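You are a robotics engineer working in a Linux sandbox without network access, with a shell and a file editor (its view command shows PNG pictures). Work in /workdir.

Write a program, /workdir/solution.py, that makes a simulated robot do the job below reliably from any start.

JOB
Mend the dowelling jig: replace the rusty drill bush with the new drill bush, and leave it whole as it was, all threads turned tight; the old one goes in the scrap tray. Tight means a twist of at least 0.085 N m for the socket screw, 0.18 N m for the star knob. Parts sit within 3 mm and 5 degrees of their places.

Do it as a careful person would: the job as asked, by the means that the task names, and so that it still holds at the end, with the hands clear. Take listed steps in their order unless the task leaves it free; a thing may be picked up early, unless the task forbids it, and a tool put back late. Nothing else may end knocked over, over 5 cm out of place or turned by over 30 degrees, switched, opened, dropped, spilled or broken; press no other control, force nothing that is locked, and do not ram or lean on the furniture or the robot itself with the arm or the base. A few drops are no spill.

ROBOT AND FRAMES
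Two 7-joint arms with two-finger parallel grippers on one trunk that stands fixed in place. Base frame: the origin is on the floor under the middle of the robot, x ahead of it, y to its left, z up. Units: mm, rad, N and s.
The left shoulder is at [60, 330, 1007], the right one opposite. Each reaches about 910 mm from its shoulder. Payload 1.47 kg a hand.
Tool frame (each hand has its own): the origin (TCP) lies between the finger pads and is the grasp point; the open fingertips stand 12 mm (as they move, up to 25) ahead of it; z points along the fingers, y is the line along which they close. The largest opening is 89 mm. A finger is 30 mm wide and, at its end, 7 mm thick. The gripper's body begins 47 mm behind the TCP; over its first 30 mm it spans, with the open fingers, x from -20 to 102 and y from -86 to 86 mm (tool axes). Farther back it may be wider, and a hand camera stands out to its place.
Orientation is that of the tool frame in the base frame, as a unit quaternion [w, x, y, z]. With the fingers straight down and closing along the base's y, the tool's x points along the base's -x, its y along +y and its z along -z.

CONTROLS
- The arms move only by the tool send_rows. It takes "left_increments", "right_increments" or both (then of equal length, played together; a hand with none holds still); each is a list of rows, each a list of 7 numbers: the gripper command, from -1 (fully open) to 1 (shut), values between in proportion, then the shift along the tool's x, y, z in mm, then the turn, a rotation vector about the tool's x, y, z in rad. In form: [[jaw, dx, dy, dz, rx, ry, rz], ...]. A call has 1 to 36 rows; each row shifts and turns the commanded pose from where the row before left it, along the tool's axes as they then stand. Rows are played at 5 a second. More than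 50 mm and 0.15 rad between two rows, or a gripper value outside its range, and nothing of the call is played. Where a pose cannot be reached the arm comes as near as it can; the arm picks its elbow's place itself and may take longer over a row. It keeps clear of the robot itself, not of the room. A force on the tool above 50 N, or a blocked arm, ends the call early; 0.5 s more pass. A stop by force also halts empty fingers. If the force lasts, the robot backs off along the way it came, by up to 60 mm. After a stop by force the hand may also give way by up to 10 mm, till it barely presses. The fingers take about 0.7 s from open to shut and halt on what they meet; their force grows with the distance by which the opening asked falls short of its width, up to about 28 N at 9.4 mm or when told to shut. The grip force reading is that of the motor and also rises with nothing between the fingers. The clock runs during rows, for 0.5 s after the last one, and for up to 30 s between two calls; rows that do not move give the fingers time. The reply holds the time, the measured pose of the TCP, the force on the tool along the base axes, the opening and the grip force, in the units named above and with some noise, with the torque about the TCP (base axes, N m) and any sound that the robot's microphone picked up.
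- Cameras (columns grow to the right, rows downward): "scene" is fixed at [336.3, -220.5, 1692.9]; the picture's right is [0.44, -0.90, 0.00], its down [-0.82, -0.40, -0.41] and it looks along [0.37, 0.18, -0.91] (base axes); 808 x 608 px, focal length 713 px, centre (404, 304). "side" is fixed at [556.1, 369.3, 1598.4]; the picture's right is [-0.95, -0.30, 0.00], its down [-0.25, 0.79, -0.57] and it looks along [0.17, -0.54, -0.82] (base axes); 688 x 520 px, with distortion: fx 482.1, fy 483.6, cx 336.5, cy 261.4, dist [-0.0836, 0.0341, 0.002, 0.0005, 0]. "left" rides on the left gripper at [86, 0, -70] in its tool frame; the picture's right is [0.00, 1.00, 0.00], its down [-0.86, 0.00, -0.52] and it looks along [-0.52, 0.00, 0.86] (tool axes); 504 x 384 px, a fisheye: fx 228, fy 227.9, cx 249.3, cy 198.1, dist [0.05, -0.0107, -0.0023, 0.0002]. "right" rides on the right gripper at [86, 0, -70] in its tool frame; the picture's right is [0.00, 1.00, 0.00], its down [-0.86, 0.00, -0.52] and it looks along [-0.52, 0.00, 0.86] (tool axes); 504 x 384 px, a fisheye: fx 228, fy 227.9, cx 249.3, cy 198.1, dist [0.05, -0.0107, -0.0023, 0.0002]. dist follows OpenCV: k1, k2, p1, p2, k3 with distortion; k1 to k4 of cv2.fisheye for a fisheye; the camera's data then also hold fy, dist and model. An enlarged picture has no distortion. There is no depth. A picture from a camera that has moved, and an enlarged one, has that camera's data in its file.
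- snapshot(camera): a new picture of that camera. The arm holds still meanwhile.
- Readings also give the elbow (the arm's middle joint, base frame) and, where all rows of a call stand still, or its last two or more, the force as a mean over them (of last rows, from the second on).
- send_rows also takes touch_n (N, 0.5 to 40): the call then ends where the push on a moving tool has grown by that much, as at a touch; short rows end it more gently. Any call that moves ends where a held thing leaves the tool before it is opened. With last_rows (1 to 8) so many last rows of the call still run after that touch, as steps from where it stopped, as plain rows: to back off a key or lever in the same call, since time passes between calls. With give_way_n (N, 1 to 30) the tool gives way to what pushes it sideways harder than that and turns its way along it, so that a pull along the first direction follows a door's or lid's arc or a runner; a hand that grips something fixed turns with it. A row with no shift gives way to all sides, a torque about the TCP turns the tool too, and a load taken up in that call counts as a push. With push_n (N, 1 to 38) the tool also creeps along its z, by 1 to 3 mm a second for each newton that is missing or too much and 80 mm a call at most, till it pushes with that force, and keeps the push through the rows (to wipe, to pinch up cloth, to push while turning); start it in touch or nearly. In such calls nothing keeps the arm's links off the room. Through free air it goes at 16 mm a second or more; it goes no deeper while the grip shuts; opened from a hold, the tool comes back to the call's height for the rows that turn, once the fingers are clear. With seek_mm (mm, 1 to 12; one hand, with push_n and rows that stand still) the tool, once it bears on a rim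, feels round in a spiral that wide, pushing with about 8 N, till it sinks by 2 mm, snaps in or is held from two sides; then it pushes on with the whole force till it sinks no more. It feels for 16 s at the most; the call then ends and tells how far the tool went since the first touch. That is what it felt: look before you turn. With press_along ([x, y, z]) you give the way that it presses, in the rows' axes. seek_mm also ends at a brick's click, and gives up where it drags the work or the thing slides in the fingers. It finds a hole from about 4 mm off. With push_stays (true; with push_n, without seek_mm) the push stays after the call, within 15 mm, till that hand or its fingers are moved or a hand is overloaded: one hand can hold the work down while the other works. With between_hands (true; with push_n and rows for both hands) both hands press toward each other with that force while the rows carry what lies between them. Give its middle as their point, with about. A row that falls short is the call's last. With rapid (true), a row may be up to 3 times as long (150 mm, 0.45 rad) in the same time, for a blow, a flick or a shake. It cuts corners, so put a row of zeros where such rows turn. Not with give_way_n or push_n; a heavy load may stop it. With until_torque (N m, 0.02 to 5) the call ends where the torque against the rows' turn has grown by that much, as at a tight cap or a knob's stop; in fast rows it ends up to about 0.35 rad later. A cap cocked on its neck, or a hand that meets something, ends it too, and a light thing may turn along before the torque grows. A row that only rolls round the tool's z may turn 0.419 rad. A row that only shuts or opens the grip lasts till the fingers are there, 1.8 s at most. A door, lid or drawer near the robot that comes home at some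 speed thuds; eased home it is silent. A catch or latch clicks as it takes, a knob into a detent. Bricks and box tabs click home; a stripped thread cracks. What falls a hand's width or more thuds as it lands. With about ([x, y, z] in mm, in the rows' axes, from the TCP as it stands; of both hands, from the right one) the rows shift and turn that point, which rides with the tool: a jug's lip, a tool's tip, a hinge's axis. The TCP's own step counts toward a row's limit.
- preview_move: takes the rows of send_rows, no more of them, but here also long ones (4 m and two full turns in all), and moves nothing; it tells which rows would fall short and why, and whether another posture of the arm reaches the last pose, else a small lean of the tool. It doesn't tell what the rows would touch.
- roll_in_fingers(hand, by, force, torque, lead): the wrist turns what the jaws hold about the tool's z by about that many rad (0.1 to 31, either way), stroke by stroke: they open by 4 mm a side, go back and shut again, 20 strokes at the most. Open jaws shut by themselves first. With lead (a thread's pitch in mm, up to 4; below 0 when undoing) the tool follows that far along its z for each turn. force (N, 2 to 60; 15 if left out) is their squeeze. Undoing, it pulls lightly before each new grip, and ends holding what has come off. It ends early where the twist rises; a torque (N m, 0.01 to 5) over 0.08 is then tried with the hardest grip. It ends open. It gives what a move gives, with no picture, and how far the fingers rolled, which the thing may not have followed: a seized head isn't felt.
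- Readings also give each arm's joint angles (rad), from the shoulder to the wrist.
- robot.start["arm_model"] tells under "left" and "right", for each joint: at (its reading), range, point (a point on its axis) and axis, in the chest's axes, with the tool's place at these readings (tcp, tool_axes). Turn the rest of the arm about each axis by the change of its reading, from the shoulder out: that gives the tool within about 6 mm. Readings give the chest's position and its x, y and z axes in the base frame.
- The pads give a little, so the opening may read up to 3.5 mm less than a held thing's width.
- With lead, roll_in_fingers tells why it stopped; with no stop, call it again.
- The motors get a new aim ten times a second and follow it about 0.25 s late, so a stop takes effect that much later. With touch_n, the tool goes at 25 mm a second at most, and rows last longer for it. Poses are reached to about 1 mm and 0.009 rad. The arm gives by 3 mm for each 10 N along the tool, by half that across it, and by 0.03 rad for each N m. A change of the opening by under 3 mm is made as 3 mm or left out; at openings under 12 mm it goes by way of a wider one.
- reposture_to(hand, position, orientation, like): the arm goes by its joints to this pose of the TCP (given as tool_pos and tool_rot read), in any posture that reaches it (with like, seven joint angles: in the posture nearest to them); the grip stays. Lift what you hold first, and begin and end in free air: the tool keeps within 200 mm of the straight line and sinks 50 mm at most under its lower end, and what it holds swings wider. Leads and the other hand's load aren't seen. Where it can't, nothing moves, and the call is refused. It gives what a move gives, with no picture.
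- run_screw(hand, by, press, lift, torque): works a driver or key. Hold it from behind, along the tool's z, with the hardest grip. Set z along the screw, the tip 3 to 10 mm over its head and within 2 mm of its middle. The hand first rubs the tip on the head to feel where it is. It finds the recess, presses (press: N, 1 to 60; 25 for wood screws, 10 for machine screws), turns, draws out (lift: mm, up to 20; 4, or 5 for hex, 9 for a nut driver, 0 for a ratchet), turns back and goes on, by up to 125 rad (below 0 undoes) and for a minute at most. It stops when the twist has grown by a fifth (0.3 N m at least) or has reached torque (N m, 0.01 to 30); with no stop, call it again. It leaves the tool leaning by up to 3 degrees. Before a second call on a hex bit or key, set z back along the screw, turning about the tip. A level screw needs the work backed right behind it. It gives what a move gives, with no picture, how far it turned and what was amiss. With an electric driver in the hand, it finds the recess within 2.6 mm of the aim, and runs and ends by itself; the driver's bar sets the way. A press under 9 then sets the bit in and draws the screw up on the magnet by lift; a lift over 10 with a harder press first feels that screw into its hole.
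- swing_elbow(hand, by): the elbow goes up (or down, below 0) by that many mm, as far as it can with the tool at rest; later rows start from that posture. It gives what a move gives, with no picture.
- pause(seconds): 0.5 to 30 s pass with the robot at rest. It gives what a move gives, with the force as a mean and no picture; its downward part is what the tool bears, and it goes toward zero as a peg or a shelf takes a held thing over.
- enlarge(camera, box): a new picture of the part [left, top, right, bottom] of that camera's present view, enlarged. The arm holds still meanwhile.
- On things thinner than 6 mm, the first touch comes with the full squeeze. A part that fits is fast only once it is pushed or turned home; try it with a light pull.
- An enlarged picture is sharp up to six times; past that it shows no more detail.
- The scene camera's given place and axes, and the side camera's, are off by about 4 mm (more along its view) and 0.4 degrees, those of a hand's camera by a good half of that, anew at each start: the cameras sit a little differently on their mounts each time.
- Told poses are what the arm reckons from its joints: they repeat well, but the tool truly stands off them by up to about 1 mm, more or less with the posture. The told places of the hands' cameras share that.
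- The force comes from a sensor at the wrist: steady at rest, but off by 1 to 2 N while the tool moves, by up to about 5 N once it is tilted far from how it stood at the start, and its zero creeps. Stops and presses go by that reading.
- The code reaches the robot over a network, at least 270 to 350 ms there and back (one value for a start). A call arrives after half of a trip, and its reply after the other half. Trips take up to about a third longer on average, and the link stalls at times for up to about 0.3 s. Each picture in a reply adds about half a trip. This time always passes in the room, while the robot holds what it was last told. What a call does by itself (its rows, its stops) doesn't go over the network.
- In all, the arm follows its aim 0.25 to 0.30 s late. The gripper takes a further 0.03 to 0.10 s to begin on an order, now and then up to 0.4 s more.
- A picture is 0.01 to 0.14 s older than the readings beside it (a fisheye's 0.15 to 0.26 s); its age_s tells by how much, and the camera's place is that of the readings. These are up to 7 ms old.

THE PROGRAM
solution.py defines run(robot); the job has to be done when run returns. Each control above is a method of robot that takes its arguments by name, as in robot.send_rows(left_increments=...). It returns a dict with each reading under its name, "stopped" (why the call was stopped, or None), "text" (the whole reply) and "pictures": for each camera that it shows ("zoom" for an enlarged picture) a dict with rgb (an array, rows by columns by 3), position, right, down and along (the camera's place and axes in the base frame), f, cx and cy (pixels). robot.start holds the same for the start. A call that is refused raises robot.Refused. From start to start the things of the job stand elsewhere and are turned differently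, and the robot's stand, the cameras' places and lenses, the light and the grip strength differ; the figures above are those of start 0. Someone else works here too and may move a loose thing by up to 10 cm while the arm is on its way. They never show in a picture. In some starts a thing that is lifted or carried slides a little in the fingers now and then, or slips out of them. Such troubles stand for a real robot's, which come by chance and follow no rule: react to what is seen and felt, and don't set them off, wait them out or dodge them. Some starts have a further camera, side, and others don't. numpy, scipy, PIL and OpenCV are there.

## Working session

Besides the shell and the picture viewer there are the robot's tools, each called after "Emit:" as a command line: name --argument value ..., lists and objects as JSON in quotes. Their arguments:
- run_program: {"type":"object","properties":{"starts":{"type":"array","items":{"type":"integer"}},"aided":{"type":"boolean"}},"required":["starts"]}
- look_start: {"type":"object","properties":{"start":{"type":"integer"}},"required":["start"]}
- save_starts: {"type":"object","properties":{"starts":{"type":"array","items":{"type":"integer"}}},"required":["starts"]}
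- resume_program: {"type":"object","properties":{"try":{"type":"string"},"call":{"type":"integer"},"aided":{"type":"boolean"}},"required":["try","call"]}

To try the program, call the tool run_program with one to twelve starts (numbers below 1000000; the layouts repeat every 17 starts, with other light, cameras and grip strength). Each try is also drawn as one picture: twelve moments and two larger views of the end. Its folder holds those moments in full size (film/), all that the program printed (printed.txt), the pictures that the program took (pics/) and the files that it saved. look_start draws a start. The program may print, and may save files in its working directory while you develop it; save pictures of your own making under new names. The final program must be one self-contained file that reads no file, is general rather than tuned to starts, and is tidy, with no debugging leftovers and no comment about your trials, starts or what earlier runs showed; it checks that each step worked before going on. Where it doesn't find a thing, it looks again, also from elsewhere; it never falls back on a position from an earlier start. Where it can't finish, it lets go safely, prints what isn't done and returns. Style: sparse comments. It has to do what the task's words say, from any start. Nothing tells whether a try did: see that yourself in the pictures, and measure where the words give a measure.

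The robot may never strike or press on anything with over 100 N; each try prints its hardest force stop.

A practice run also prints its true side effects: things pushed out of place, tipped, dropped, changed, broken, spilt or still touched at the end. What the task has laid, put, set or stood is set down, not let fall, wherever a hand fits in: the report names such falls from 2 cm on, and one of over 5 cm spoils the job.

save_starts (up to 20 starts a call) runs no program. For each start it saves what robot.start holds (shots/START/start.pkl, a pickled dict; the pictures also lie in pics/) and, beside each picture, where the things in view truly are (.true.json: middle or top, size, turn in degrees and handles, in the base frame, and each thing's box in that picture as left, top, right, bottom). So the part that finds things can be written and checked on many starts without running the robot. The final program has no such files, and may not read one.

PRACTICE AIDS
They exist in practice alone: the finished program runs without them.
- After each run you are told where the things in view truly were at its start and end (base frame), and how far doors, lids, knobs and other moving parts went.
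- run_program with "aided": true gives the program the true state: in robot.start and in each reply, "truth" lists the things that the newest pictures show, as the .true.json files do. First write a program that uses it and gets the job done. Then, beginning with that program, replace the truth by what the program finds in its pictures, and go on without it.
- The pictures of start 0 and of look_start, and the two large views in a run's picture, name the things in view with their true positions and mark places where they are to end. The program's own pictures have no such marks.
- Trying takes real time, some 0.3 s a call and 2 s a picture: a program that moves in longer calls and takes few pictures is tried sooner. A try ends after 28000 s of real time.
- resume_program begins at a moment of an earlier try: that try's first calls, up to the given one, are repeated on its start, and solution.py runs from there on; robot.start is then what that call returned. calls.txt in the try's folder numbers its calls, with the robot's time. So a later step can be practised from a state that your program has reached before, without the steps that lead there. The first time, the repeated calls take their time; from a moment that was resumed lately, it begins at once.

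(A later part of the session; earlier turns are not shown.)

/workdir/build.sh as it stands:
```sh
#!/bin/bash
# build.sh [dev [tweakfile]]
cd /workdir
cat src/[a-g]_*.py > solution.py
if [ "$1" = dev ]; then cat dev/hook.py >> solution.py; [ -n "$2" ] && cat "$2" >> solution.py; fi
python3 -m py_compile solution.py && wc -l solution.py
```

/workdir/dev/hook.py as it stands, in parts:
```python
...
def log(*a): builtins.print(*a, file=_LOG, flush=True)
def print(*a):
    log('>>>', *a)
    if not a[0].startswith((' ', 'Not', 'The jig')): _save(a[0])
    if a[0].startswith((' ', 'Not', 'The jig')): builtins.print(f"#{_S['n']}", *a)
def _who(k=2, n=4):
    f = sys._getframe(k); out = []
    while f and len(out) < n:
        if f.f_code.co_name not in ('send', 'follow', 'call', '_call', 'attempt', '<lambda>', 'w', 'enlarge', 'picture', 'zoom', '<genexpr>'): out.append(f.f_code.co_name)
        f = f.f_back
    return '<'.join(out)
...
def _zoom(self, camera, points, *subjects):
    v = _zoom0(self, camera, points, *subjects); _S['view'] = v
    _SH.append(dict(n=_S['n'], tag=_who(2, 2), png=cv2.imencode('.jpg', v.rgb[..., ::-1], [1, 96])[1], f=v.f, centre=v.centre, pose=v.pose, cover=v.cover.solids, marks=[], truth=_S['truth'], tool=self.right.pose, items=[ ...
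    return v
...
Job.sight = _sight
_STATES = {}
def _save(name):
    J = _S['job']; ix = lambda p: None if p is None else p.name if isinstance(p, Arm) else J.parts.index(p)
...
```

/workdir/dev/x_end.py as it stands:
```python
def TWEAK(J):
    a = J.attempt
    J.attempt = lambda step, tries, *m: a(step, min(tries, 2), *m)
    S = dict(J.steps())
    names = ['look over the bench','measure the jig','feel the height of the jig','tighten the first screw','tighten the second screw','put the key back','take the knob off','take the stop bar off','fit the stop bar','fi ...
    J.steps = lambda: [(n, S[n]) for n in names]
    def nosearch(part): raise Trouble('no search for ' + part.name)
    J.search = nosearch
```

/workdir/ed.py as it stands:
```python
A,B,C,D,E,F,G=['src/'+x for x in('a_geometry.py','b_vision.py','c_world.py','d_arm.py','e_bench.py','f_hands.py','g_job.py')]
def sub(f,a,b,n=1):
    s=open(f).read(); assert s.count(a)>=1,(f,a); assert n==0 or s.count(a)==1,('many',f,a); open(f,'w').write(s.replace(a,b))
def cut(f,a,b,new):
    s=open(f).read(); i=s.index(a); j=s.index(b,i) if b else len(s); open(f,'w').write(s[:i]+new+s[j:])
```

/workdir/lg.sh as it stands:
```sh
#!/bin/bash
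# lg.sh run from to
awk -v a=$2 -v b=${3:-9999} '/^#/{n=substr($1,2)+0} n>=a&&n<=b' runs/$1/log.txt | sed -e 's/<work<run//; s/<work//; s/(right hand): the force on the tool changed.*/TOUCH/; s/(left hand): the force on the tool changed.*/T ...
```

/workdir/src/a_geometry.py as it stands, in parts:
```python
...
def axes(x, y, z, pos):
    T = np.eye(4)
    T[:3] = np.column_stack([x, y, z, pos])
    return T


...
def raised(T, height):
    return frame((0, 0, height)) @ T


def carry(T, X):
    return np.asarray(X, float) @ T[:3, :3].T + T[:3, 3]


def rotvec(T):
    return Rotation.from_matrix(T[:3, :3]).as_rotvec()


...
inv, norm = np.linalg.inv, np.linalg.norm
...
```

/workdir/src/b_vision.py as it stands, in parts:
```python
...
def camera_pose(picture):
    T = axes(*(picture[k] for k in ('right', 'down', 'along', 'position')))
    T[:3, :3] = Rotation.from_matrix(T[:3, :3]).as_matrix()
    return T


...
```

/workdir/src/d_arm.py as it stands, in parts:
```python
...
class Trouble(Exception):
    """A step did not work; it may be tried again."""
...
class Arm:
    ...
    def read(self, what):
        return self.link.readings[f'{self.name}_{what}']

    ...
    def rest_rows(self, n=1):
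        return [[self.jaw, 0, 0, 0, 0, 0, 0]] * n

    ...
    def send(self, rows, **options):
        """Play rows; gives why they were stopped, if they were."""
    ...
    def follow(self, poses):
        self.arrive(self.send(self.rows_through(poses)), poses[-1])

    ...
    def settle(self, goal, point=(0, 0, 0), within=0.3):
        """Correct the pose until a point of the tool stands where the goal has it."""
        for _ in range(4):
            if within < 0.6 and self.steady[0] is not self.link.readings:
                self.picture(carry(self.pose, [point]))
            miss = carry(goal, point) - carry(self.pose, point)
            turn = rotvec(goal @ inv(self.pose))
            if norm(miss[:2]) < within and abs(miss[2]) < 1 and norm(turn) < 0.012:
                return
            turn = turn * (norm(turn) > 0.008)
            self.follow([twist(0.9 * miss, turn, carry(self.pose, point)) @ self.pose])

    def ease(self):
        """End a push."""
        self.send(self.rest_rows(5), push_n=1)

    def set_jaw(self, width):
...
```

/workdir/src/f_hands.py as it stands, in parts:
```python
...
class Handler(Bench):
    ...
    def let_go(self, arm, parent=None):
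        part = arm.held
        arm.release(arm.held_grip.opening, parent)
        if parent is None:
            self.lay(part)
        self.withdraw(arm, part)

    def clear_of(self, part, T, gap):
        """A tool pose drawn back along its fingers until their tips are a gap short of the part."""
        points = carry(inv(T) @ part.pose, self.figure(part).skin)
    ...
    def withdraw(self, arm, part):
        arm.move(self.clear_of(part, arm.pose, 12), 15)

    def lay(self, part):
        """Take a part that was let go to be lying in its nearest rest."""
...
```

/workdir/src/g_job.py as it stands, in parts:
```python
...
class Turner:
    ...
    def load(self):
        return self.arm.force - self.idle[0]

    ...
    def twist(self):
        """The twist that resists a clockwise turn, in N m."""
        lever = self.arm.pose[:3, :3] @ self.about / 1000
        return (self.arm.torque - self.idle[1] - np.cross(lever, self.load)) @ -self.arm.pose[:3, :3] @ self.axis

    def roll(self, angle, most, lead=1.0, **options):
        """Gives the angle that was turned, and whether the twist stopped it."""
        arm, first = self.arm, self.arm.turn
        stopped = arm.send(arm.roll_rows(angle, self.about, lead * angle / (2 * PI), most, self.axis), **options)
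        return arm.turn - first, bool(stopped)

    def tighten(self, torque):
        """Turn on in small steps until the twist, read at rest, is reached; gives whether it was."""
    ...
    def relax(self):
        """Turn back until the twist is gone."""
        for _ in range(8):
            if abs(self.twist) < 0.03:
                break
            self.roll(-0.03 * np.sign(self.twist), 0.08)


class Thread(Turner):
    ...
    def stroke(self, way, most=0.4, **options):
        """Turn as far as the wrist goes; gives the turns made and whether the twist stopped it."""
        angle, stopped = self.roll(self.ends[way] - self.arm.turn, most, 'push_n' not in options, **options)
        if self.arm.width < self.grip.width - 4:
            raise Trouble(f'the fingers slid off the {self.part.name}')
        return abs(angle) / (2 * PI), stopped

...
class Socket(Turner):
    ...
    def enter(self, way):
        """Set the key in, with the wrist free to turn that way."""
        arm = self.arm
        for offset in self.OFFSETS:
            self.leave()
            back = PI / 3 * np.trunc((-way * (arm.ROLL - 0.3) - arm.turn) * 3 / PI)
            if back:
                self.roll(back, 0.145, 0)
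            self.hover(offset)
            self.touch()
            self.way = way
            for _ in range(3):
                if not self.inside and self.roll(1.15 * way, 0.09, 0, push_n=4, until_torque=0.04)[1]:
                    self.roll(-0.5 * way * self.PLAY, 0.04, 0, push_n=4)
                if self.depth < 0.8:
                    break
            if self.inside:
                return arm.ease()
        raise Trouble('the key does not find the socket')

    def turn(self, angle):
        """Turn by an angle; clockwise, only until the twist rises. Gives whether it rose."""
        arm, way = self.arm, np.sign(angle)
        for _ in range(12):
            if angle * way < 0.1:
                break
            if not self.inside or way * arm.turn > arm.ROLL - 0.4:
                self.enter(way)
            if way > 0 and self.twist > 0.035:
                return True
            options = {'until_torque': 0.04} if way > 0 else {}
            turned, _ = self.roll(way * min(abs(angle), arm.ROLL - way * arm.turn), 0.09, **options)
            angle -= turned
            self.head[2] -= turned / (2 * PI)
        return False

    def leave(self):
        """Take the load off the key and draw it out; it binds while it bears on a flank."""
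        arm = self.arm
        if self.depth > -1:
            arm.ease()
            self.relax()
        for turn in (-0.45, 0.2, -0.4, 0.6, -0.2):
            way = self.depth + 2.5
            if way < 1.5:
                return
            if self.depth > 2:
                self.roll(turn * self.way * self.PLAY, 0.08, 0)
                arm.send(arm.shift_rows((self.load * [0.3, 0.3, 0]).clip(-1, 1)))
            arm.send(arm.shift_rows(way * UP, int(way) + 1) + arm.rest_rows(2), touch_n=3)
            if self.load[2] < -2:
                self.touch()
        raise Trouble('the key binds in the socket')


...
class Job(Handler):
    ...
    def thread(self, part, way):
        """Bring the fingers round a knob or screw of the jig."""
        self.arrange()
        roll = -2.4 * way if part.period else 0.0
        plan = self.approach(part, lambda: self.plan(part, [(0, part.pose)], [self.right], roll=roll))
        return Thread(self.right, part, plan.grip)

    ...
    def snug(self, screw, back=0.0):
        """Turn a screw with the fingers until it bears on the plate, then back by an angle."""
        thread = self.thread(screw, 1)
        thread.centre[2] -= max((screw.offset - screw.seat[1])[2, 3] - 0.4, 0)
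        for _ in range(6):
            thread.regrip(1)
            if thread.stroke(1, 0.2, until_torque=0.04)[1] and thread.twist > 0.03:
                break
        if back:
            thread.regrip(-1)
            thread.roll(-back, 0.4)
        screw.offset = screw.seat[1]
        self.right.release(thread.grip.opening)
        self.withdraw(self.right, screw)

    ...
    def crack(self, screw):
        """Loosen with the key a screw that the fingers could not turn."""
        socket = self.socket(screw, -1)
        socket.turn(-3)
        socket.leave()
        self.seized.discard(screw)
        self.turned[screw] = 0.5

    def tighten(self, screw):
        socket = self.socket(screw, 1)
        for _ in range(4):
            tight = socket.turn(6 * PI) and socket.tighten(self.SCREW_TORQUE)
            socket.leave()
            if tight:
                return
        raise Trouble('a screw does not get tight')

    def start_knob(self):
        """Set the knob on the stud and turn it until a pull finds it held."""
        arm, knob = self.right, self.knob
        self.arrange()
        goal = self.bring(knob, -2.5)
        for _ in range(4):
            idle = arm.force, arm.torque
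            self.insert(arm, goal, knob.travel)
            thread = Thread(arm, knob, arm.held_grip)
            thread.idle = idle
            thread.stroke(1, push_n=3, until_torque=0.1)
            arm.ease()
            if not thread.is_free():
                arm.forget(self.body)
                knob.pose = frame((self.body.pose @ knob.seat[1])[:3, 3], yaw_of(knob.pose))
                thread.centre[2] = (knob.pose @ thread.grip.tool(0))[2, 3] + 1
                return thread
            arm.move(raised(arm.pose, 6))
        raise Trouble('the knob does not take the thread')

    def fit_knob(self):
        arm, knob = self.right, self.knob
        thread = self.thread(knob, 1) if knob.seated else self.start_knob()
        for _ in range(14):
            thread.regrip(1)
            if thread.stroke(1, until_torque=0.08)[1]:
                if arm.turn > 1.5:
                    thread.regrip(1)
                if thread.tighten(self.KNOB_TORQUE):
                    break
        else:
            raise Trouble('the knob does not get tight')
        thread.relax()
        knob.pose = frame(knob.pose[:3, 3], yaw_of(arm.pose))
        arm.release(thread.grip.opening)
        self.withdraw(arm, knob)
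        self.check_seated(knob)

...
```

Emit:
run_program --starts '[0,9,3,16]' --aided true

```text
start 0: the program ran to its end; ended at 413 s after 224 calls; force stops 0; side effects: none; picture: runs/022_start0/film.png
truly, at the start (base frame, mm): dowelling jig body middle [637.0, -106.0, 782.0], turned -43.0 degrees; drill bush middle [607.0, -91.0, 779.0], turned -43.0 degrees; drill bush middle [662.0, 167.0, 769.0], turned -64.0 degrees; drill bush middle [654.0, -135.0, 779.0], turned -43.0 degrees; keeper plate middle [637.0, -106.0, 792.0], turned -43.0 degrees; stop bar middle [649.0, -93.0, 801.0], turned -43.0 degrees; socket screw middle [589.0, -74.0, 786.0], turned -43.0 degrees; socket screw middle [672.0, -152.0, 786.0], turned -43.0 degrees; star knob middle [649.0, -93.0, 820.0], turned -43.0 degrees; rusty drill bush middle [630.0, -113.0, 779.0], turned -43.0 degrees; scrap tray top [790.0, -350.0, 753.0], turned -90.0 degrees; tee handle hex key middle [633.0, -349.0, 810.0], turned -90.0 degrees; jig repair job board middle [705.0, -100.0, 767.0], turned -90.0 degrees
truly, at the end (base frame, mm): dowelling jig body middle [626.0, -121.0, 782.0], turned -68.0 degrees; drill bush middle [604.0, -95.0, 779.0], turned -68.0 degrees; drill bush middle [662.0, 167.0, 769.0], turned -64.0 degrees; drill bush middle [629.0, -154.0, 779.0], turned -68.0 degrees; keeper plate middle [626.0, -121.0, 792.0], turned -68.0 degrees; stop bar middle [642.0, -114.0, 801.0], turned -68.0 degrees; socket screw middle [595.0, -72.0, 786.0], turned -126.0 degrees; socket screw middle [638.0, -177.0, 786.0], turned -67.0 degrees; star knob middle [642.0, -114.0, 820.0], turned -68.0 degrees; rusty drill bush middle [617.0, -125.0, 779.0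], turned -68.0 degrees; scrap tray top [790.0, -350.0, 753.0], turned -90.0 degrees; buffing cloth middle [728.0, -659.0, 759.0], its own corners [[616.0, -683.0, 741.0], [723.0, -680.0, 741.0], [851.0, -581.0, 741.0], [709.0, -714.0, 762.0]], 20% lying open; scrap tray middle [790.0, -350.0, 760.0], turned -90.0 degrees; tee handle hex key middle [667.0, -247.0, 759.0], turned -45.0 degrees
#189   the key does not find the socket
#218   the jig is not where it was
#219   no search for jig
#220   no search for jig
#223 Not done: tighten the first screw, tighten the second screw, put the key back, take the knob off, take the stop bar off, fit the stop bar, fit and tighten the knob, slide the jig back, take the hands away.

start 9: the program ran to its end; ended at 729 s after 316 calls; force stops 0; side effects: none; picture: runs/022_start9/film.png
truly, at the start (base frame, mm): dowelling jig body middle [605.0, -185.0, 782.0], turned -95.0 degrees; drill bush middle [598.0, -152.0, 779.0], turned -95.0 degrees; drill bush middle [685.0, 147.0, 769.0], turned -123.0 degrees; drill bush middle [592.0, -216.0, 779.0], turned -95.0 degrees; keeper plate middle [605.0, -185.0, 792.0], turned -95.0 degrees; stop bar middle [622.0, -186.0, 801.0], turned -95.0 degrees; socket screw middle [600.0, -127.0, 786.0], turned -95.0 degrees; socket screw middle [589.0, -240.0, 786.0], turned -95.0 degrees; star knob middle [622.0, -186.0, 820.0], turned -95.0 degrees; rusty drill bush middle [595.0, -184.0, 779.0], turned -95.0 degrees; scrap tray top [790.0, -400.0, 753.0], turned -90.0 degrees; tee handle hex key middle [633.0, -399.0, 810.0], turned -90.0 degrees; jig repair job board middle [705.0, -150.0, 767.0], turned -90.0 degrees
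truly, at the end (base frame, mm): dowelling jig body middle [588.0, -187.0, 782.0], turned -119.0 degrees; drill bush middle [594.0, -155.0, 779.0], turned -119.0 degrees; drill bush middle [685.0, 147.0, 769.0], turned -123.0 degrees; drill bush middle [564.0, -211.0, 779.0], turned -119.0 degrees; keeper plate middle [588.0, -187.0, 792.0], turned -119.0 degrees; stop bar middle [603.0, -196.0, 801.0], turned -119.0 degrees; socket screw middle [606.0, -133.0, 786.0], turned -176.0 degrees; socket screw middle [552.0, -233.0, 786.0], turned -118.0 degrees; star knob middle [603.0, -196.0, 820.0], turned -118.0 degrees; rusty drill bush middle [579.0, -183.0, 779.0], turned -119.0 degrees; scrap tray top [790.0, -400.0, 753.0], turned -90.0 degrees; buffing cloth middle [728.0, -709.0, 759.0], its own corners [[616.0, -733.0, 741.0], [723.0, -730.0, 741.0], [851.0, -631.0, 741.0], [709.0, -764.0, 762.0]], 20% lying open; scrap tray middle [790.0, -400.0, 760.0], turned -90.0 degrees; tee handle hex key middle [730.0, -222.0, 805.0], turned -48.0 degrees
#285   the key does not find the socket
#310   the jig is not where it was
#311   no search for jig
#312   no search for jig
#315 Not done: tighten the first screw, tighten the second screw, put the key back, take the knob off, take the stop bar off, fit the stop bar, fit and tighten the knob, slide the jig back, take the hands away.

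start 3: the program ran to its end; ended at 678 s after 320 calls; force stops 0; side effects: none; picture: runs/022_start3/film.png
truly, at the start (base frame, mm): dowelling jig body middle [656.0, -158.0, 782.0], turned -147.0 degrees; drill bush middle [678.0, -132.0, 779.0], turned -147.0 degrees; drill bush middle [743.0, 171.0, 769.0], turned -42.0 degrees; drill bush middle [624.0, -167.0, 779.0], turned -147.0 degrees; keeper plate middle [656.0, -158.0, 792.0], turned -147.0 degrees; stop bar middle [665.0, -172.0, 801.0], turned -147.0 degrees; socket screw middle [699.0, -119.0, 786.0], turned -147.0 degrees; socket screw middle [603.0, -180.0, 786.0], turned -147.0 degrees; star knob middle [665.0, -172.0, 820.0], turned -147.0 degrees; rusty drill bush middle [651.0, -149.0, 779.0], turned -147.0 degrees; scrap tray top [790.0, -350.0, 753.0], turned -90.0 degrees; tee handle hex key middle [633.0, -349.0, 810.0], turned -90.0 degrees; jig repair job board middle [705.0, -100.0, 767.0], turned -90.0 degrees
truly, at the end (base frame, mm): dowelling jig body middle [644.0, -147.0, 782.0], turned -169.0 degrees; drill bush middle [673.0, -131.0, 779.0], turned -169.0 degrees; drill bush middle [743.0, 171.0, 769.0], turned -42.0 degrees; drill bush middle [610.0, -143.0, 779.0], turned -169.0 degrees; keeper plate middle [644.0, -147.0, 792.0], turned -169.0 degrees; stop bar middle [647.0, -164.0, 801.0], turned -169.0 degrees; socket screw middle [698.0, -127.0, 786.0], turned 133.0 degrees; socket screw middle [586.0, -148.0, 786.0], turned -169.0 degrees; star knob middle [647.0, -164.0, 820.0], turned -169.0 degrees; rusty drill bush middle [642.0, -137.0, 779.0], turned -169.0 degrees; scrap tray top [790.0, -351.0, 753.0], turned -90.0 degrees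; buffing cloth middle [728.0, -659.0, 759.0], its own corners [[616.0, -683.0, 741.0], [723.0, -680.0, 741.0], [851.0, -581.0, 741.0], [709.0, -714.0, 762.0]], 20% lying open; scrap tray middle [790.0, -351.0, 760.0], turned -90.0 degrees; tee handle hex key middle [757.0, -273.0, 805.0], turned -146.0 degrees
#288   the key does not find the socket
#314   the jig is not where it was
#315   no search for jig
#316   no search for jig
#319 Not done: tighten the first screw, tighten the second screw, put the key back, take the knob off, take the stop bar off, fit the stop bar, fit and tighten the knob, slide the jig back, take the hands away.

start 16: the program ran to its end; ended at 472 s after 226 calls; force stops 0; side effects: none; picture: runs/022_start16/film.png
truly, at the start (base frame, mm): dowelling jig body middle [648.0, -202.0, 782.0], turned -91.0 degrees; drill bush middle [639.0, -170.0, 779.0], turned -91.0 degrees; drill bush middle [778.0, 136.0, 760.0], turned -104.0 degrees; drill bush middle [637.0, -234.0, 779.0], turned -91.0 degrees; keeper plate middle [648.0, -202.0, 792.0], turned -91.0 degrees; stop bar middle [665.0, -202.0, 801.0], turned -91.0 degrees; socket screw middle [639.0, -145.0, 786.0], turned -91.0 degrees; socket screw middle [636.0, -259.0, 786.0], turned -91.0 degrees; star knob middle [665.0, -202.0, 820.0], turned -91.0 degrees; rusty drill bush middle [638.0, -202.0, 779.0], turned -91.0 degrees; scrap tray top [790.0, -450.0, 753.0], turned -90.0 degrees; tee handle hex key middle [633.0, -449.0, 810.0], turned -90.0 degrees
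truly, at the end (base frame, mm): dowelling jig body middle [625.0, -205.0, 782.0], turned -119.0 degrees; drill bush middle [632.0, -172.0, 779.0], turned -119.0 degrees; drill bush middle [778.0, 136.0, 760.0], turned -104.0 degrees; drill bush middle [601.0, -228.0, 779.0], turned -119.0 degrees; keeper plate middle [625.0, -205.0, 792.0], turned -119.0 degrees; stop bar middle [640.0, -213.0, 801.0], turned -119.0 degrees; socket screw middle [644.0, -150.0, 786.0], turned 180.0 degrees; socket screw middle [589.0, -250.0, 786.0], turned -119.0 degrees; star knob middle [640.0, -213.0, 820.0], turned -119.0 degrees; rusty drill bush middle [616.0, -200.0, 779.0], turned -119.0 degrees; scrap tray top [790.0, -450.0, 753.0], turned -90.0 degrees; scrap tray middle [790.0, -450.0, 760.0], turned -90.0 degrees; tee handle hex key middle [688.0, -296.0, 805.0], turned -91.0 degrees; buffing cloth middle [728.0, -759.0, 759.0], its own corners [[616.0, -783.0, 741.0], [723.0, -780.0, 741.0], [851.0, -681.0, 741.0], [709.0, -814.0, 762.0]], 20% lying open; jig repair job board middle [705.0, -200.0, 767.0], turned -90.0 degrees
#190   the key does not find the socket
#220   the jig is not where it was
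#221   no search for jig
#222   no search for jig
#225 Not done: tighten the first screw, tighten the second screw, put the key back, take the knob off, take the stop bar off, fit the stop bar, fit and tighten the knob, slide the jig back, take the hands away.
```

```bash
cd /workdir; grep -n "bias" runs/022_start*/log.txt | cut -c1-220; cat > lt.sh <<'E'
#!/bin/bash
# like lg.sh, with twist lines joined and poses dropped
./lg.sh $1 $2 $3 | sed -e 's/p\[[^]]*\] tilt[0-9.]*//; s/ w[0-9.]* F\[[^]]*\] Tz[-0-9.]*//; s/stopped//; s/the torque against.*/TQ/' | awk '/^ twist/{printf "%s", $0; next} {printf "\n%s", $0}'; echo
E
chmod +x lt.sh; W=260 ./lt.sh 022_start0 26 100
```

```text
runs/022_start0/log.txt:19:     bias [-1.34  1.05  0.  ] [ 85.78  -0.09 -70.2 ] mend right [-2.26 -2.33  1.02] [-0.05 -0.03  0.05] c[ 637.3 -106.2  782.5] yaw -43.2 tilt 0.0 | err [ 0.3 -0.2  0.5] true yaw -43.0 tilt 0
runs/022_start16/log.txt:19:     bias [ 1.06 -0.42  0.  ] [ 85.84   0.23 -70.57] mend right [-0.62  0.76  2.05] [-0.04  0.03 -0.  ] c[ 647.3 -202.2  782.5] yaw -91.5 tilt 0.0 | err [-0.7 -0.2  0.5] true yaw -91.0 tilt 0
runs/022_start3/log.txt:19:     bias [1.   0.31 0.  ] [ 85.82   0.11 -70.49] mend right [-1.43  1.04  2.54] [-0.08  0.27 -0.04] c[ 656.6 -158.   782.5] yaw -147.2 tilt 0.0 | err [ 0.6 -0.   0.5] true yaw -147.0 tilt 0
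runs/022_start9/log.txt:19:     bias [-1.19 -0.93  0.  ] [ 85.62  -0.34 -70.52] mend right [0.01 0.5  0.1 ] [-0.14 -0.04 -0.06] c[ 604.5 -185.1  782.5] yaw -95.5 tilt 0.0 | err [-0.5 -0.1  0.5] true yaw -95.0 tilt 0

#26 83s r draw_out<take_key<socket<tighten x12 {'touch_n': 6}  r 1.54 
#27 96s r travel<go<aim<socket x32 {'touch_n': 8}  r -1.94 
#28 enlarge right [193, 102, 339, 248] measure<see<aim
 match[10] jig 0.91 moved 0.2 c[ 637.2 -105.9 782.5] yaw -43.1 tilt 0.0 | err [0.2 0.1 0.5] ty -43.0 tilt 0
#29 enlarge right [227, 156, 277, 207] inspect_key<inspect<_inspect
 inspect[11] hex key 0.84 off [ 2.94 0.17 107.82] moved [ 2.51 -0.13 -0.04] turn [ 0.1 1.4 -0. ] c[604.3 -91. 875. ] yaw -45.1 tilt 1.2 | err [ 0.3 -0. -0. ] ty 135.0 tilt 1 tip 0.91
#30 99s r travel<aim<socket<tighten x1 {'touch_n': 8}  r -1.91 
#31 100s r settle<aim<socket<tighten x1  r -1.90 
#32 101s r settle<aim<socket<tighten x1  r -1.90 
#33 102s r settle<aim<socket<tighten x1  r -1.90 
#34 104s r feel<aim<socket<tighten x1 {'touch_n': 4.0}  r -1.91 
#35 enlarge right [227, 129, 278, 179] refine<_refine<socket
 refine[12] socket screw True 1.00 moved [ 0.54 -0.24 0. ] c[589.3 -74.5 786. ] yaw -43.1 tilt 0.0 | err [ 0.3 -0.5 0. ] ty -43.0 tilt 0
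#36 105s r settle<hover<socket<tighten x1  r -1.90  twist 0.010 load [-0.3 -0.4 0.3] depth -3.34 miss [-0.73 3.88]
#37 enlarge right [226, 146, 277, 196] settle<hover<socket<tighten
#38 107s r settle<hover<socket<tighten x1  r -1.89  twist -0.000 load [-0.3 -0.1 0.4] depth -2.64 miss [0.21 4.1 ]
#39 enlarge right [226, 146, 277, 196] settle<hover<socket<tighten
#40 109s r touch<socket<tighten x9 {'touch_n': 2}  r -1.89 row 6 TOUCH twist 0.010 load [0. 0. 0.4] depth -0.04 miss [-0.14 4.39]
#41 110s r socket<tighten x2  r -1.89 
#42 enlarge right [227, 154, 277, 204] inspect_key<inspect<_inspect
 inspect[13] hex key 0.71 off [ 2.93 0.14 107.86] moved [-0.01 -0.02 0. ] turn [ 0. -0. -0.] c[592.1 -71.3 858.1] yaw -44.6 tilt 0.3 | err [ 0.1 -0.3 0.1] ty 135.0 tilt 0 tip 0.91
#43 112s r settle<hover<enter<socket x1  r -1.90  twist 0.010 load [-0.1 -0.3 -0.3] depth -2.50 miss [0.28 0.61]
#44 enlarge right [226, 146, 277, 196] settle<hover<enter<socket
#45 114s r settle<hover<enter<socket x1  r -1.90  twist 0.010 load [-0.5 -0.1 0. ] depth -2.30 miss [-0.35 -0.59]
#46 enlarge right [226, 146, 277, 196] settle<hover<enter<socket
#47 115s r settle<hover<enter<socket x1  r -1.90  twist 0.020 load [-0.6 -0.1 0. ] depth -2.30 miss [-0.28 -0.38]
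#48 enlarge right [226, 146, 277, 196] settle<hover<enter<socket
#49 117s r settle<hover<enter<socket x1  r -1.90  twist 0.020 load [-0.4 -0.4 0.1] depth -2.00 miss [0.37 0.97]
#50 119s r touch<enter<socket<tighten x9 {'touch_n': 2}  r -1.90 row 7 TOUCH twist -0.010 load [0.7 0.2 0.7] depth 1.00 miss [0.36 0.21]
#51 122s r roll<enter<socket<tighten x13 {'push_n': 4, 'until_torque': 0.04}  r -1.22 row 10 (right hand): the torque grew by the amount asked; the commanded pose is now  twist -0.010 load [0.5 0.7 1. ] depth 3.70 miss [-0.07 -0.01]
#52 123s r roll<enter<socket<tighten x4 {'push_n': 4}  r -1.35  twist -0.019 load [-0.5 0.1 4.2] depth 3.70 miss [-0.02 0.33]
#53 125s r ease<enter<socket<tighten x5 {'push_n': 1}  r -1.35  twist -0.010 load [0.1 0.3 2.1] depth 3.70 miss [0.01 0.23]
#54 127s r roll<turn<tighten x36 {'until_torque': 0.04}  r -1.15 row 4 (right hand): the torque grew by the amount asked; the commanded pose is now t twist -0.000 load [0.4 0.8 0.8] depth 3.69 miss [ 0.09 -0.26]
#55 128s r roll<turn<tighten x36 {'until_torque': 0.04}  r -1.07 row 3 (right hand): the torque grew by the amount asked; the commanded pose is now t twist 0.000 load [0. 0.3 1. ] depth 3.67 miss [ 0.09 -0.07]
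#56 129s r roll<turn<tighten x36 {'until_torque': 0.04}  r -0.99 row 3 (right hand): the torque grew by the amount asked; the commanded pose is now t twist -0.010 load [0.3 0.3 0.8] depth 3.65 miss [-0.01 0.03]
#57 130s r roll<turn<tighten x36 {'until_torque': 0.04}  r -0.91 row 3 (right hand): the torque grew by the amount asked; the commanded pose is now t twist -0.010 load [0.3 0.3 0.4] depth 3.64 miss [-0.04 -0.11]
#58 132s r roll<turn<tighten x36 {'until_torque': 0.04}  r -0.82 row 3 (right hand): the torque grew by the amount asked; the commanded pose is now t twist -0.010 load [-0.1 0.7 1.1] depth 3.63 miss [-0.22 -0.09]
#59 133s r roll<turn<tighten x36 {'until_torque': 0.04}  r -0.77 row 3 (right hand): the torque grew by the amount asked; the commanded pose is now t twist -0.010 load [0.3 0.5 0.7] depth 3.51 miss [-0.15 -0.21]
#60 134s r roll<turn<tighten x36 {'until_torque': 0.04}  r -0.70 row 3 (right hand): the torque grew by the amount asked; the commanded pose is now t twist -0.010 load [0.1 0.3 0.4] depth 3.50 miss [-0.17 -0.21]
#61 136s r roll<turn<tighten x36 {'until_torque': 0.04}  r -0.61 row 3 (right hand): the torque grew by the amount asked; the commanded pose is now t twist -0.010 load [0.3 0.5 1. ] depth 3.49 miss [-0.1 -0.14]
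#62 137s r roll<turn<tighten x36 {'until_torque': 0.04}  r -0.54 row 3 (right hand): the torque grew by the amount asked; the commanded pose is now t twist 0.000 load [0.2 0.9 1. ] depth 3.48 miss [-0.02 -0.24]
#63 138s r roll<turn<tighten x36 {'until_torque': 0.04}  r -0.50 row 3 (right hand): the torque grew by the amount asked; the commanded pose is now t twist -0.020 load [0.4 1.2 0.6] depth 3.47 miss [ 0.33 -0.35]
#64 139s r roll<turn<tighten x36 {'until_torque': 0.04}  r -0.42 row 3 (right hand): the torque grew by the amount asked; the commanded pose is now t twist -0.010 load [0.3 1.3 1.1] depth 3.46 miss [ 0.44 -0.38]
#65 141s r roll<turn<tighten x36 {'until_torque': 0.04}  r -0.38 row 2 (right hand): the torque grew by the amount asked; the commanded pose is now t twist 0.010 load [0. 1.1 0.7] depth 3.45 miss [ 0.74 -0.85]
#66 142s r ease<leave<tighten x5 {'push_n': 1}  r -0.38  twist -0.000 load [-0.2 0.7 1.8] depth 3.54 miss [ 0.46 -0.62]
#67 144s r roll<leave<tighten x2  r -0.50  twist -0.010 load [-0.3 0.4 3.7] depth 3.55 miss [ 0.65 -0.56]
#68 145s r leave<tighten x1  r -0.50  twist -0.010 load [0.1 0.4 3.7] depth 3.55 miss [ 0.65 -0.56]
#69 147s r leave<tighten x9 {'touch_n': 3}  r -0.50  twist -0.010 load [0.2 0.4 0.3] depth -1.65 miss [ 0.36 -0.24]
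#70 150s r roll<enter<turn<tighten x8  r -1.54  twist -0.000 load [-0.2 0.4 0.2] depth -1.85 miss [0.15 0.93]
#71 enlarge right [226, 146, 277, 196] settle<hover<enter<turn
#72 151s r settle<hover<enter<turn x1  r -1.54  twist -0.010 load [-0.1 0.5 0.2] depth -1.65 miss [0.07 0.89]
#73 enlarge right [226, 146, 277, 196] settle<hover<enter<turn
#74 153s r settle<hover<enter<turn x1  r -1.54  twist -0.010 load [0.1 0.6 0.4] depth -2.65 miss [ 0.04 -0.54]
#75 enlarge right [226, 146, 277, 196] settle<hover<enter<turn
#76 154s r settle<hover<enter<turn x1  r -1.54  twist 0.000 load [0.2 0.7 0.4] depth -2.55 miss [-0. -0.45]
#77 enlarge right [226, 146, 277, 196] settle<hover<enter<turn
#78 156s r settle<hover<enter<turn x1  r -1.54  twist -0.010 load [0.2 0.4 0.2] depth -2.25 miss [1.21 0.77]
#79 159s r touch<enter<turn<tighten x9 {'touch_n': 2}  r -1.54 row 9 TOUCH twist 0.000 load [0.4 0.1 1.1] depth 3.75 miss [0.54 0.72]
#80 160s r ease<enter<turn<tighten x5 {'push_n': 1}  r -1.54  twist 0.000 load [0.3 0. 1. ] depth 3.75 miss [0.54 0.72]
#81 162s r roll<turn<tighten x36 {'until_torque': 0.04}  r -1.39 row 4 (right hand): the torque grew by the amount asked; the commanded pose is now t twist -0.000 load [1.1 1.1 0.4] depth 3.65 miss [1.2 1.37]
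#82 163s r roll<turn<tighten x36 {'until_torque': 0.04}  r -1.33 row 3 (right hand): the torque grew by the amount asked; the commanded pose is now t twist -0.000 load [2.2 0.7 0.5] depth 3.62 miss [1.31 1.68]
#83 164s r roll<turn<tighten x36 {'until_torque': 0.04}  r -1.28 row 3 (right hand): the torque grew by the amount asked; the commanded pose is now t twist 0.010 load [0.7 0.4 1.2] depth 3.41 miss [1.59 1.41]
#84 166s r roll<turn<tighten x36 {'until_torque': 0.04}  r -1.25 row 2 (right hand): the torque grew by the amount asked; the commanded pose is now t twist 0.000 load [0.6 0.8 0.8] depth 3.40 miss [1.75 1.66]
#85 167s r roll<turn<tighten x36 {'until_torque': 0.04}  r -1.21 row 2 (right hand): the torque grew by the amount asked; the commanded pose is now t twist 0.010 load [0.5 0.6 0.5] depth 3.39 miss [1.94 2.26]
#86 168s r roll<turn<tighten x36 {'until_torque': 0.04}  r -1.16 row 3 (right hand): the torque grew by the amount asked; the commanded pose is now t twist -0.000 load [1.5 0. 0.3] depth 3.68 miss [1.86 3.16]
#87 169s r roll<turn<tighten x36 {'until_torque': 0.04}  r -1.10 row 3 (right hand): the torque grew by the amount asked; the commanded pose is now t twist 0.009 load [ 0.2 -0.7 0.6] depth 3.68 miss [1.91 3.65]
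#88 170s r roll<turn<tighten x36 {'until_torque': 0.04}  r -1.02 row 3 (right hand): the torque grew by the amount asked; the commanded pose is now t twist 0.009 load [0.9 0.3 0.8] depth 3.66 miss [2.99 3.42]
#89 172s r roll<turn<tighten x36 {'until_torque': 0.04}  r -0.97 row 3 (right hand): the torque grew by the amount asked; the commanded pose is now t twist 0.008 load [1.1 0.3 0.7] depth 3.64 miss [3.35 3.8 ]
#90 173s r roll<turn<tighten x36 {'until_torque': 0.04}  r -0.94 row 2 (right hand): the torque grew by the amount asked; the commanded pose is now t twist 0.010 load [0.7 0.1 0.7] depth 3.64 miss [3.16 4.29]
#91 174s r roll<turn<tighten x36 {'until_torque': 0.04}  r -0.89 row 2 (right hand): the torque grew by the amount asked; the commanded pose is now t twist 0.009 load [0.7 0.5 0.5] depth 3.63 miss [3.51 4.54]
#92 175s r roll<turn<tighten x36 {'until_torque': 0.04}  r -0.86 row 2 (right hand): the torque grew by the amount asked; the commanded pose is now t twist 0.009 load [ 0.3 -0.6 0.8] depth 3.52 miss [3.7 4.83]
#93 177s r ease<leave<tighten x5 {'push_n': 1}  r -0.86  twist 0.009 load [ 0.3 -0.8 0.9] depth 3.51 miss [3.7 4.83]
#94 178s r roll<leave<tighten x2  r -0.98  twist 0.011 load [ 0.5 -0.2 1.6] depth 3.61 miss [3.09 5.49]
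#95 180s r leave<tighten x1  r -0.98  twist 0.001 load [0.4 0.1 1.1] depth 3.61 miss [3.1 5.59]
#96 182s r leave<tighten x9 {'touch_n': 3}  r -0.98  twist 0.000 load [0.1 0.1 0.1] depth -2.18 miss [3.2 5.28]
#97 185s r roll<enter<turn<tighten x8  r -2.02  twist 0.010 load [0. 0. 0.4] depth -2.78 miss [-3.63 5.25]
#98 enlarge right [226, 146, 277, 196] settle<hover<enter<turn
#99 186s r settle<hover<enter<turn x1  r -2.03  twist 0.000 load [ 0.1 -0.2 0.3] depth -1.86 miss [0.52 1. ]
#100 enlarge right [226, 146, 277, 196] settle<hover<enter<turn
```

```bash
cd /workdir && grep -c '!!' runs/022_start*/log.txt; grep -h '!!' runs/022_start*/log.txt | sort | uniq -c | head; grep -h "torque grew" runs/022_start0/log.txt | head -1 | cut -c1-400; cat > t10.py <<'E'
exec(open('vv.py').read())
for run in ('022_start0','022_start16'):
    S=pickle.load(open(f'runs/{run}/shots.pkl','rb'))
    tip=None; last=None; k=0
    for p in S:
        if p['items'] and p['items'][-1][0]=='hex key' and 'inspect' in p['tag']: tip=carry(inv(p['tool']),p['items'][-1][1][:3,3])
        if 'settle' in p['tag'] and tip is not None and k<24:
            k+=1
            P=carry(p['tool'],tip)
            d='' if last is None or p['n']-last[0]!=2 else f"dTip {(P-last[1]).round(2)} dTCP {(p['tool']-last[2])[:3,3].round(2)} drot {1000*rotvec(p['tool']@inv(last[2]))}"
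            print(run,p['n'],P.round(2),d); last=(p['n'],P,p['tool'])
E
python3 t10.py
```

```text
runs/022_start0/log.txt:1
runs/022_start16/log.txt:0
runs/022_start3/log.txt:0
runs/022_start9/log.txt:0
      1    !! heard: thud
#51 122s r roll<enter<socket<tighten x13 {'push_n': 4, 'until_torque': 0.04} p[589.4 -73.8 903.2] tilt2.0 r -1.22 w20.1 F[ 0.7 -0.1  0. ] Tz0.0 stopped in row 10 (right hand): the torque grew by the amount asked; the commanded pose is now 
```

```bash
cd /workdir && sed -i "s/'inspect' in p\['tag'\]/'insp' in p['tag']/" t10.py && python3 - <<'E'
import pickle
S=pickle.load(open('/workdir/runs/022_start0/shots.pkl','rb'))
for p in S[9:18]: print(p['n'],p['tag'],[i[0] for i in p['items']])
E
grep -h "torque grew" runs/022_start0/calls.txt | head -2; grep -n -B3 -A3 '!!' runs/022_start0/log.txt | cut -c1-200
```

```text
21 measure<see ['hex key']
28 measure<see ['jig']
29 inspect_key<inspect ['hex key']
35 refine<_refine ['socket screw']
42 inspect_key<inspect ['hex key']
191 inspect_key<inspect ['hex key']
193 measure<see ['key block']
194 inspect_key<inspect ['hex key']
209 measure<see ['hex key']
371-#221 405s r feel<unload<make_safe<work x36 {'touch_n': 4.0} p[607.3 -91.  905.7] tilt0.3 r -1.93 w19.5 F[ 0.3 -0.1  0.3] Tz0.01 stopped in row 7 (right hand): the force on the tool changed by as m
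372-#222 406s r release<let_go<unload<make_safe x1  p[607.3 -90.9 905.7] tilt0.3 r -1.93 w39.7 F[ 0.5 -0.   0.3] Tz0.01 
373-#223 407s r move<withdraw<let_go<unload x1  p[607.  -91.1 898.2] tilt0.3 r -1.93 w39.7 F[ 0.5 -0.4 -0.3] Tz0.02 
374:   !! heard: thud
375->>> Not done: tighten the first screw, tighten the second screw, put the key back, take the knob off, take the stop bar off, fit the stop bar, fit and tighten the knob, slide the jig back, take th
376-#224 413s r travel<park<leave<work x22  p[ 580.5 -539.8  979.8] tilt0.3 r 0.00 w39.7 F[ 0.7 -0.5  0.1] Tz0.01 
377-sag -0.10000000000002274 cpu 36.713488139
```

```bash
cd /workdir && cat > t10.py <<'E'
exec(open('vv.py').read())
import json,re
for run in ('022_start0','022_start16'):
    L=[(int(m[1]),m[2],m[3]) for m in re.finditer(r'#(\d+) enlarge (\w+) \[.*?\] (.*)',open(f'runs/{run}/log.txt').read())]
    files=sorted(glob.glob(f'runs/{run}/pics/*_zoom.json')); last=None; k=0
    a=np.arctan2(0.517,0.856); M=axes([0,1,0],[-np.cos(a),0,-np.sin(a)],[-np.sin(a),0,np.cos(a)],[86,0,-70])
    for (n,cam,who),fn in zip(L,files):
        if 'settle' in who and k<26:
            k+=1; T=camera_pose(json.load(open(fn)))@inv(M); P=carry(T,(2.9,0,107.8))
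            d='' if last is None or n-last[0]!=2 else f"dTip {(P-last[1]).round(2)} dTCP {(T-last[2])[:3,3].round(2)} drot {1000*rotvec(T@inv(last[2]))}"
            print(run,n,P.round(2),d); last=(n,P,T)
E
python3 t10.py
```

```text
022_start0 37 [591.19 -71.55 802.41] 
022_start0 39 [590.87 -70.77 802.01] dTip [-0.33  0.78 -0.4 ] dTCP [-0.31  0.79 -0.4 ] drot [-0.14  0.18  0.04]
022_start0 44 [588.61 -72.94 802.42] 
022_start0 46 [588.12 -74.46 802.13] dTip [-0.5  -1.52 -0.29] dTCP [-0.49 -1.5  -0.29] drot [-0.17  0.02  0.13]
022_start0 48 [588.11 -74.35 802.02] dTip [-0.01  0.1  -0.1 ] dTCP [-0.   0.1 -0.1] drot [0.   0.06 0.06]
022_start0 71 [588.43 -73.56 801.28] 
022_start0 73 [588.45 -73.61 801.28] dTip [ 0.02 -0.05  0.  ] dTCP [ 0.03 -0.03  0.  ] drot [-0.11  0.12 -0.74]
022_start0 75 [587.65 -74.21 801.98] dTip [-0.79 -0.6   0.7 ] dTCP [-0.78 -0.59  0.7 ] drot [-0.05  0.08  0.26]
022_start0 77 [587.67 -74.2  801.98] dTip [ 0.02  0.01 -0.  ] dTCP [ 0.01  0.   -0.  ] drot [ 0.05 -0.09  0.01]
022_start0 98 [594.03 -71.75 801.86] 
022_start0 100 [588.52 -73.24 800.99] dTip [-5.51 -1.49 -0.87] dTCP [-3.82 -2.78 -0.85] drot [12.   15.69 -1.25]
022_start0 102 [587.74 -73.46 801.81] dTip [-0.78 -0.23  0.82] dTCP [-0.79 -0.2   0.82] drot [-0.2  -0.1   0.13]
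022_start0 104 [587.91 -74.48 801.7 ] dTip [ 0.17 -1.01 -0.11] dTCP [ 0.18 -1.01 -0.11] drot [-0.01  0.13 -0.14]
022_start0 111 [589.19 -73.45 802.75] 
022_start0 113 [587.72 -72.97 801.15] dTip [-1.48  0.48 -1.6 ] dTCP [-0.59  0.91 -1.6 ] drot [-3.9   8.26 -0.48]
022_start0 115 [587.9  -72.94 801.98] dTip [0.18 0.02 0.82] dTCP [0.14 0.01 0.82] drot [ 0.08 -0.42  0.12]
022_start0 117 [587.46 -73.26 801.47] dTip [-0.44 -0.31 -0.51] dTCP [-0.41 -0.3  -0.51] drot [-0.11  0.24  0.1 ]
022_start0 127 [588.46 -75.06 801.8 ] 
022_start0 129 [587.96 -74.08 801.68] dTip [-0.5   0.98 -0.12] dTCP [-0.46  0.98 -0.12] drot [ 0.04  0.34 -0.52]
022_start0 131 [588.43 -75.1  801.08] dTip [ 0.47 -1.01 -0.6 ] dTCP [ 0.47 -1.02 -0.6 ] drot [ 0.04  0.   -0.42]
022_start0 133 [588.05 -74.07 802.3 ] dTip [-0.38  1.03  1.22] dTCP [-0.44  1.02  1.22] drot [ 0.04 -0.53  0.39]
022_start0 140 [589.18 -74.35 802.05] 
022_start0 142 [589.15 -74.28 802.05] dTip [-0.03  0.08  0.  ] dTCP [-0.02  0.09  0.  ] drot [-0.07  0.1  -0.21]
022_start0 144 [588.7  -73.32 801.66] dTip [-0.45  0.96 -0.39] dTCP [-0.41  0.99 -0.39] drot [-0.27  0.32  0.12]
022_start0 150 [587.45 -72.71 801.74] 
022_start0 152 [588.18 -73.55 801.55] dTip [ 0.73 -0.84 -0.19] dTCP [ 0.77 -0.82 -0.19] drot [-0.23  0.33 -0.11]
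022_start16 33 [ 643.15 -144.68  802.18] 
022_start16 35 [ 644.34 -144.22  801.79] dTip [ 1.18  0.45 -0.39] dTCP [ 1.19  0.48 -0.39] drot [-0.27  0.1   0.02]
022_start16 37 [ 643.1  -143.75  801.98] dTip [-1.24  0.47  0.19] dTCP [-1.28  0.43  0.19] drot [ 0.4  -0.36 -0.03]
022_start16 43 [ 641.19 -146.31  801.63] 
022_start16 45 [ 640.46 -146.65  801.53] dTip [-0.73 -0.34 -0.1 ] dTCP [-0.77 -0.38 -0.1 ] drot [ 0.33 -0.38 -0.  ]
022_start16 67 [ 641.08 -146.46  799.85] 
022_start16 69 [ 640.95 -146.52  801.89] dTip [-0.14 -0.06  2.04] dTCP [-0.19 -0.03  2.04] drot [-0.25 -0.47 -0.26]
022_start16 71 [ 640.95 -147.35  800.68] dTip [ 0.01 -0.83 -1.22] dTCP [ 0.06 -0.82 -1.22] drot [-0.14  0.48 -0.11]
022_start16 73 [ 640.67 -146.53  801.7 ] dTip [-0.29  0.82  1.03] dTCP [-0.36  0.81  1.03] drot [ 0.11 -0.63  0.03]
022_start16 95 [ 644.65 -151.26  800.2 ] 
022_start16 97 [ 641.67 -146.95  801.26] dTip [-2.98  4.31  1.06] dTCP [-2.61  3.4   1.07] drot [8.32 3.45 7.16]
022_start16 99 [ 641.96 -146.69  801.08] dTip [ 0.28  0.27 -0.18] dTCP [ 0.85  1.52 -0.18] drot [-11.6    5.17  -9.14]
022_start16 101 [ 640.64 -146.03  800.76] dTip [-1.31  0.66 -0.32] dTCP [-1.29  0.65 -0.32] drot [0.09 0.23 0.59]
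022_start16 108 [ 641.45 -146.56  800.83] 
022_start16 110 [ 639.86 -146.07  801.32] dTip [-1.59  0.48  0.49] dTCP [-1.59  0.47  0.49] drot [0.05 0.1  7.96]
022_start16 112 [ 639.88 -146.09  801.33] dTip [ 0.02 -0.01  0.01] dTCP [ 0.01 -0.01  0.01] drot [-0.04 -0.11 -0.05]
022_start16 114 [ 640.4  -147.15  801.32] dTip [ 0.52 -1.06 -0.  ] dTCP [ 0.52 -1.07 -0.  ] drot [ 0.09 -0.02  0.33]
022_start16 125 [ 640.95 -145.94  801.89] 
022_start16 127 [ 641.18 -146.85  800.86] dTip [ 0.23 -0.9  -1.02] dTCP [ 0.26 -0.91 -1.02] drot [ 0.06  0.33 -0.25]
022_start16 129 [ 640.46 -147.24  801.45] dTip [-0.72 -0.4   0.59] dTCP [-0.72 -0.41  0.59] drot [ 0.08  0.03 -0.2 ]
022_start16 131 [ 641.53 -148.06  801.05] dTip [ 1.07 -0.82 -0.4 ] dTCP [ 1.1 -0.8 -0.4] drot [-0.16  0.21  0.17]
022_start16 142 [ 641.14 -146.3   801.28] 
022_start16 152 [ 640.01 -147.35  801.24] 
022_start16 154 [ 640.08 -147.37  801.25] dTip [ 0.07 -0.01  0.  ] dTCP [ 0.07 -0.01  0.  ] drot [-0.01  0.   -0.37]
022_start16 156 [ 638.87 -146.9   801.26] dTip [-1.21  0.47  0.02] dTCP [-1.21  0.48  0.01] drot [-0.18 -0.01 -0.12]
022_start16 158 [ 638.86 -146.91  801.16] dTip [-0.01 -0.   -0.1 ] dTCP [-0.01 -0.   -0.1 ] drot [-0.02  0.07 -0.01]
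```

```bash
cd /workdir && cat > /tmp/e3.py <<'E'
exec(open('ed.py').read())
sub(D,'''        """Correct the pose until a point of the tool stands where the goal has it."""''','''        """Correct the pose until a point of the tool stands where the goal has it; small steps need a detour."""''')
sub(D,'''            self.follow([twist(0.9 * miss, turn, carry(self.pose, point)) @ self.pose])
''','''            T = twist(miss, turn, carry(self.pose, point)) @ self.pose
            self.follow([raised(T, 2.5), T])
''')
sub(D,'''    def ease(self):
        """End a push."""
        self.send(self.rest_rows(5), push_n=1)
''','''    def press(self, force=1):
        """Come to push with a force, which then stays."""
        self.send(self.rest_rows(5), push_n=force)
''')
sub(G,"arm.ease()","arm.press()",0)
sub(G,'''            if self.inside:
                return arm.press()
''','''            if self.inside:
                return arm.press(6)
''')
cut(G,"    def turn(self, angle):","    def leave(self):\n        \"\"\"Take the load","")
sub(G,"socket.turn(-3)","socket.roll(-min(socket.arm.turn + socket.arm.ROLL, 3), 0.09)")
cut(G,"    def tighten(self, screw):","    def start_knob(",'''    def tighten(self, screw):
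        for _ in range(4):
            socket = self.socket(screw, 1)
            tight = socket.tighten(self.SCREW_TORQUE)
            socket.leave()
            if tight:
                return
        raise Trouble('a screw does not get tight')

''')
sub(G,'''            if thread.stroke(1, 0.2, until_torque=0.04)[1] and thread.twist > 0.03:
                break
''','''            if thread.stroke(1, 0.2, until_torque=0.04)[1]:
                thread.roll(0.1, 0.05)
                if thread.twist > 0.03:
                    break
''')
sub(G,'''                if thread.tighten(self.KNOB_TORQUE):
                    break
        else:
            raise Trouble('the knob does not get tight')
        thread.relax()
''','''                arm.press(14)       # or the jig would turn along
                tight = thread.tighten(self.KNOB_TORQUE)
                thread.relax()
                arm.press()
                if tight:
                    break
        else:
            raise Trouble('the knob does not get tight')
''')
sub(F,'''        if parent is None:
            self.lay(part)
        self.withdraw(arm, part)
''','''        self.withdraw(arm, part)
        if parent is None:
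            self.lay(part)
''')
H='dev/hook.py'
sub(H,"_STATES = {}\n","""_settle0 = Arm.settle
def _settle(self, goal, point=(0, 0, 0), *a, **k):
    _settle0(self, goal, point, *a, **k); log('     settled', (carry(goal, point) - carry(self.pose, point)).round(2), 'steady' if self.steady[0] is self.link.readings else '')
Arm.settle = _settle
_STATES = {}
""")
sub(H,"'picture', 'zoom',","'picture', 'zoom', '_settle', '_inspect', '_refine', '_sight',")
E
python3 /tmp/e3.py; ./build.sh dev dev/x_end.py
```

```text
2235 solution.py
```

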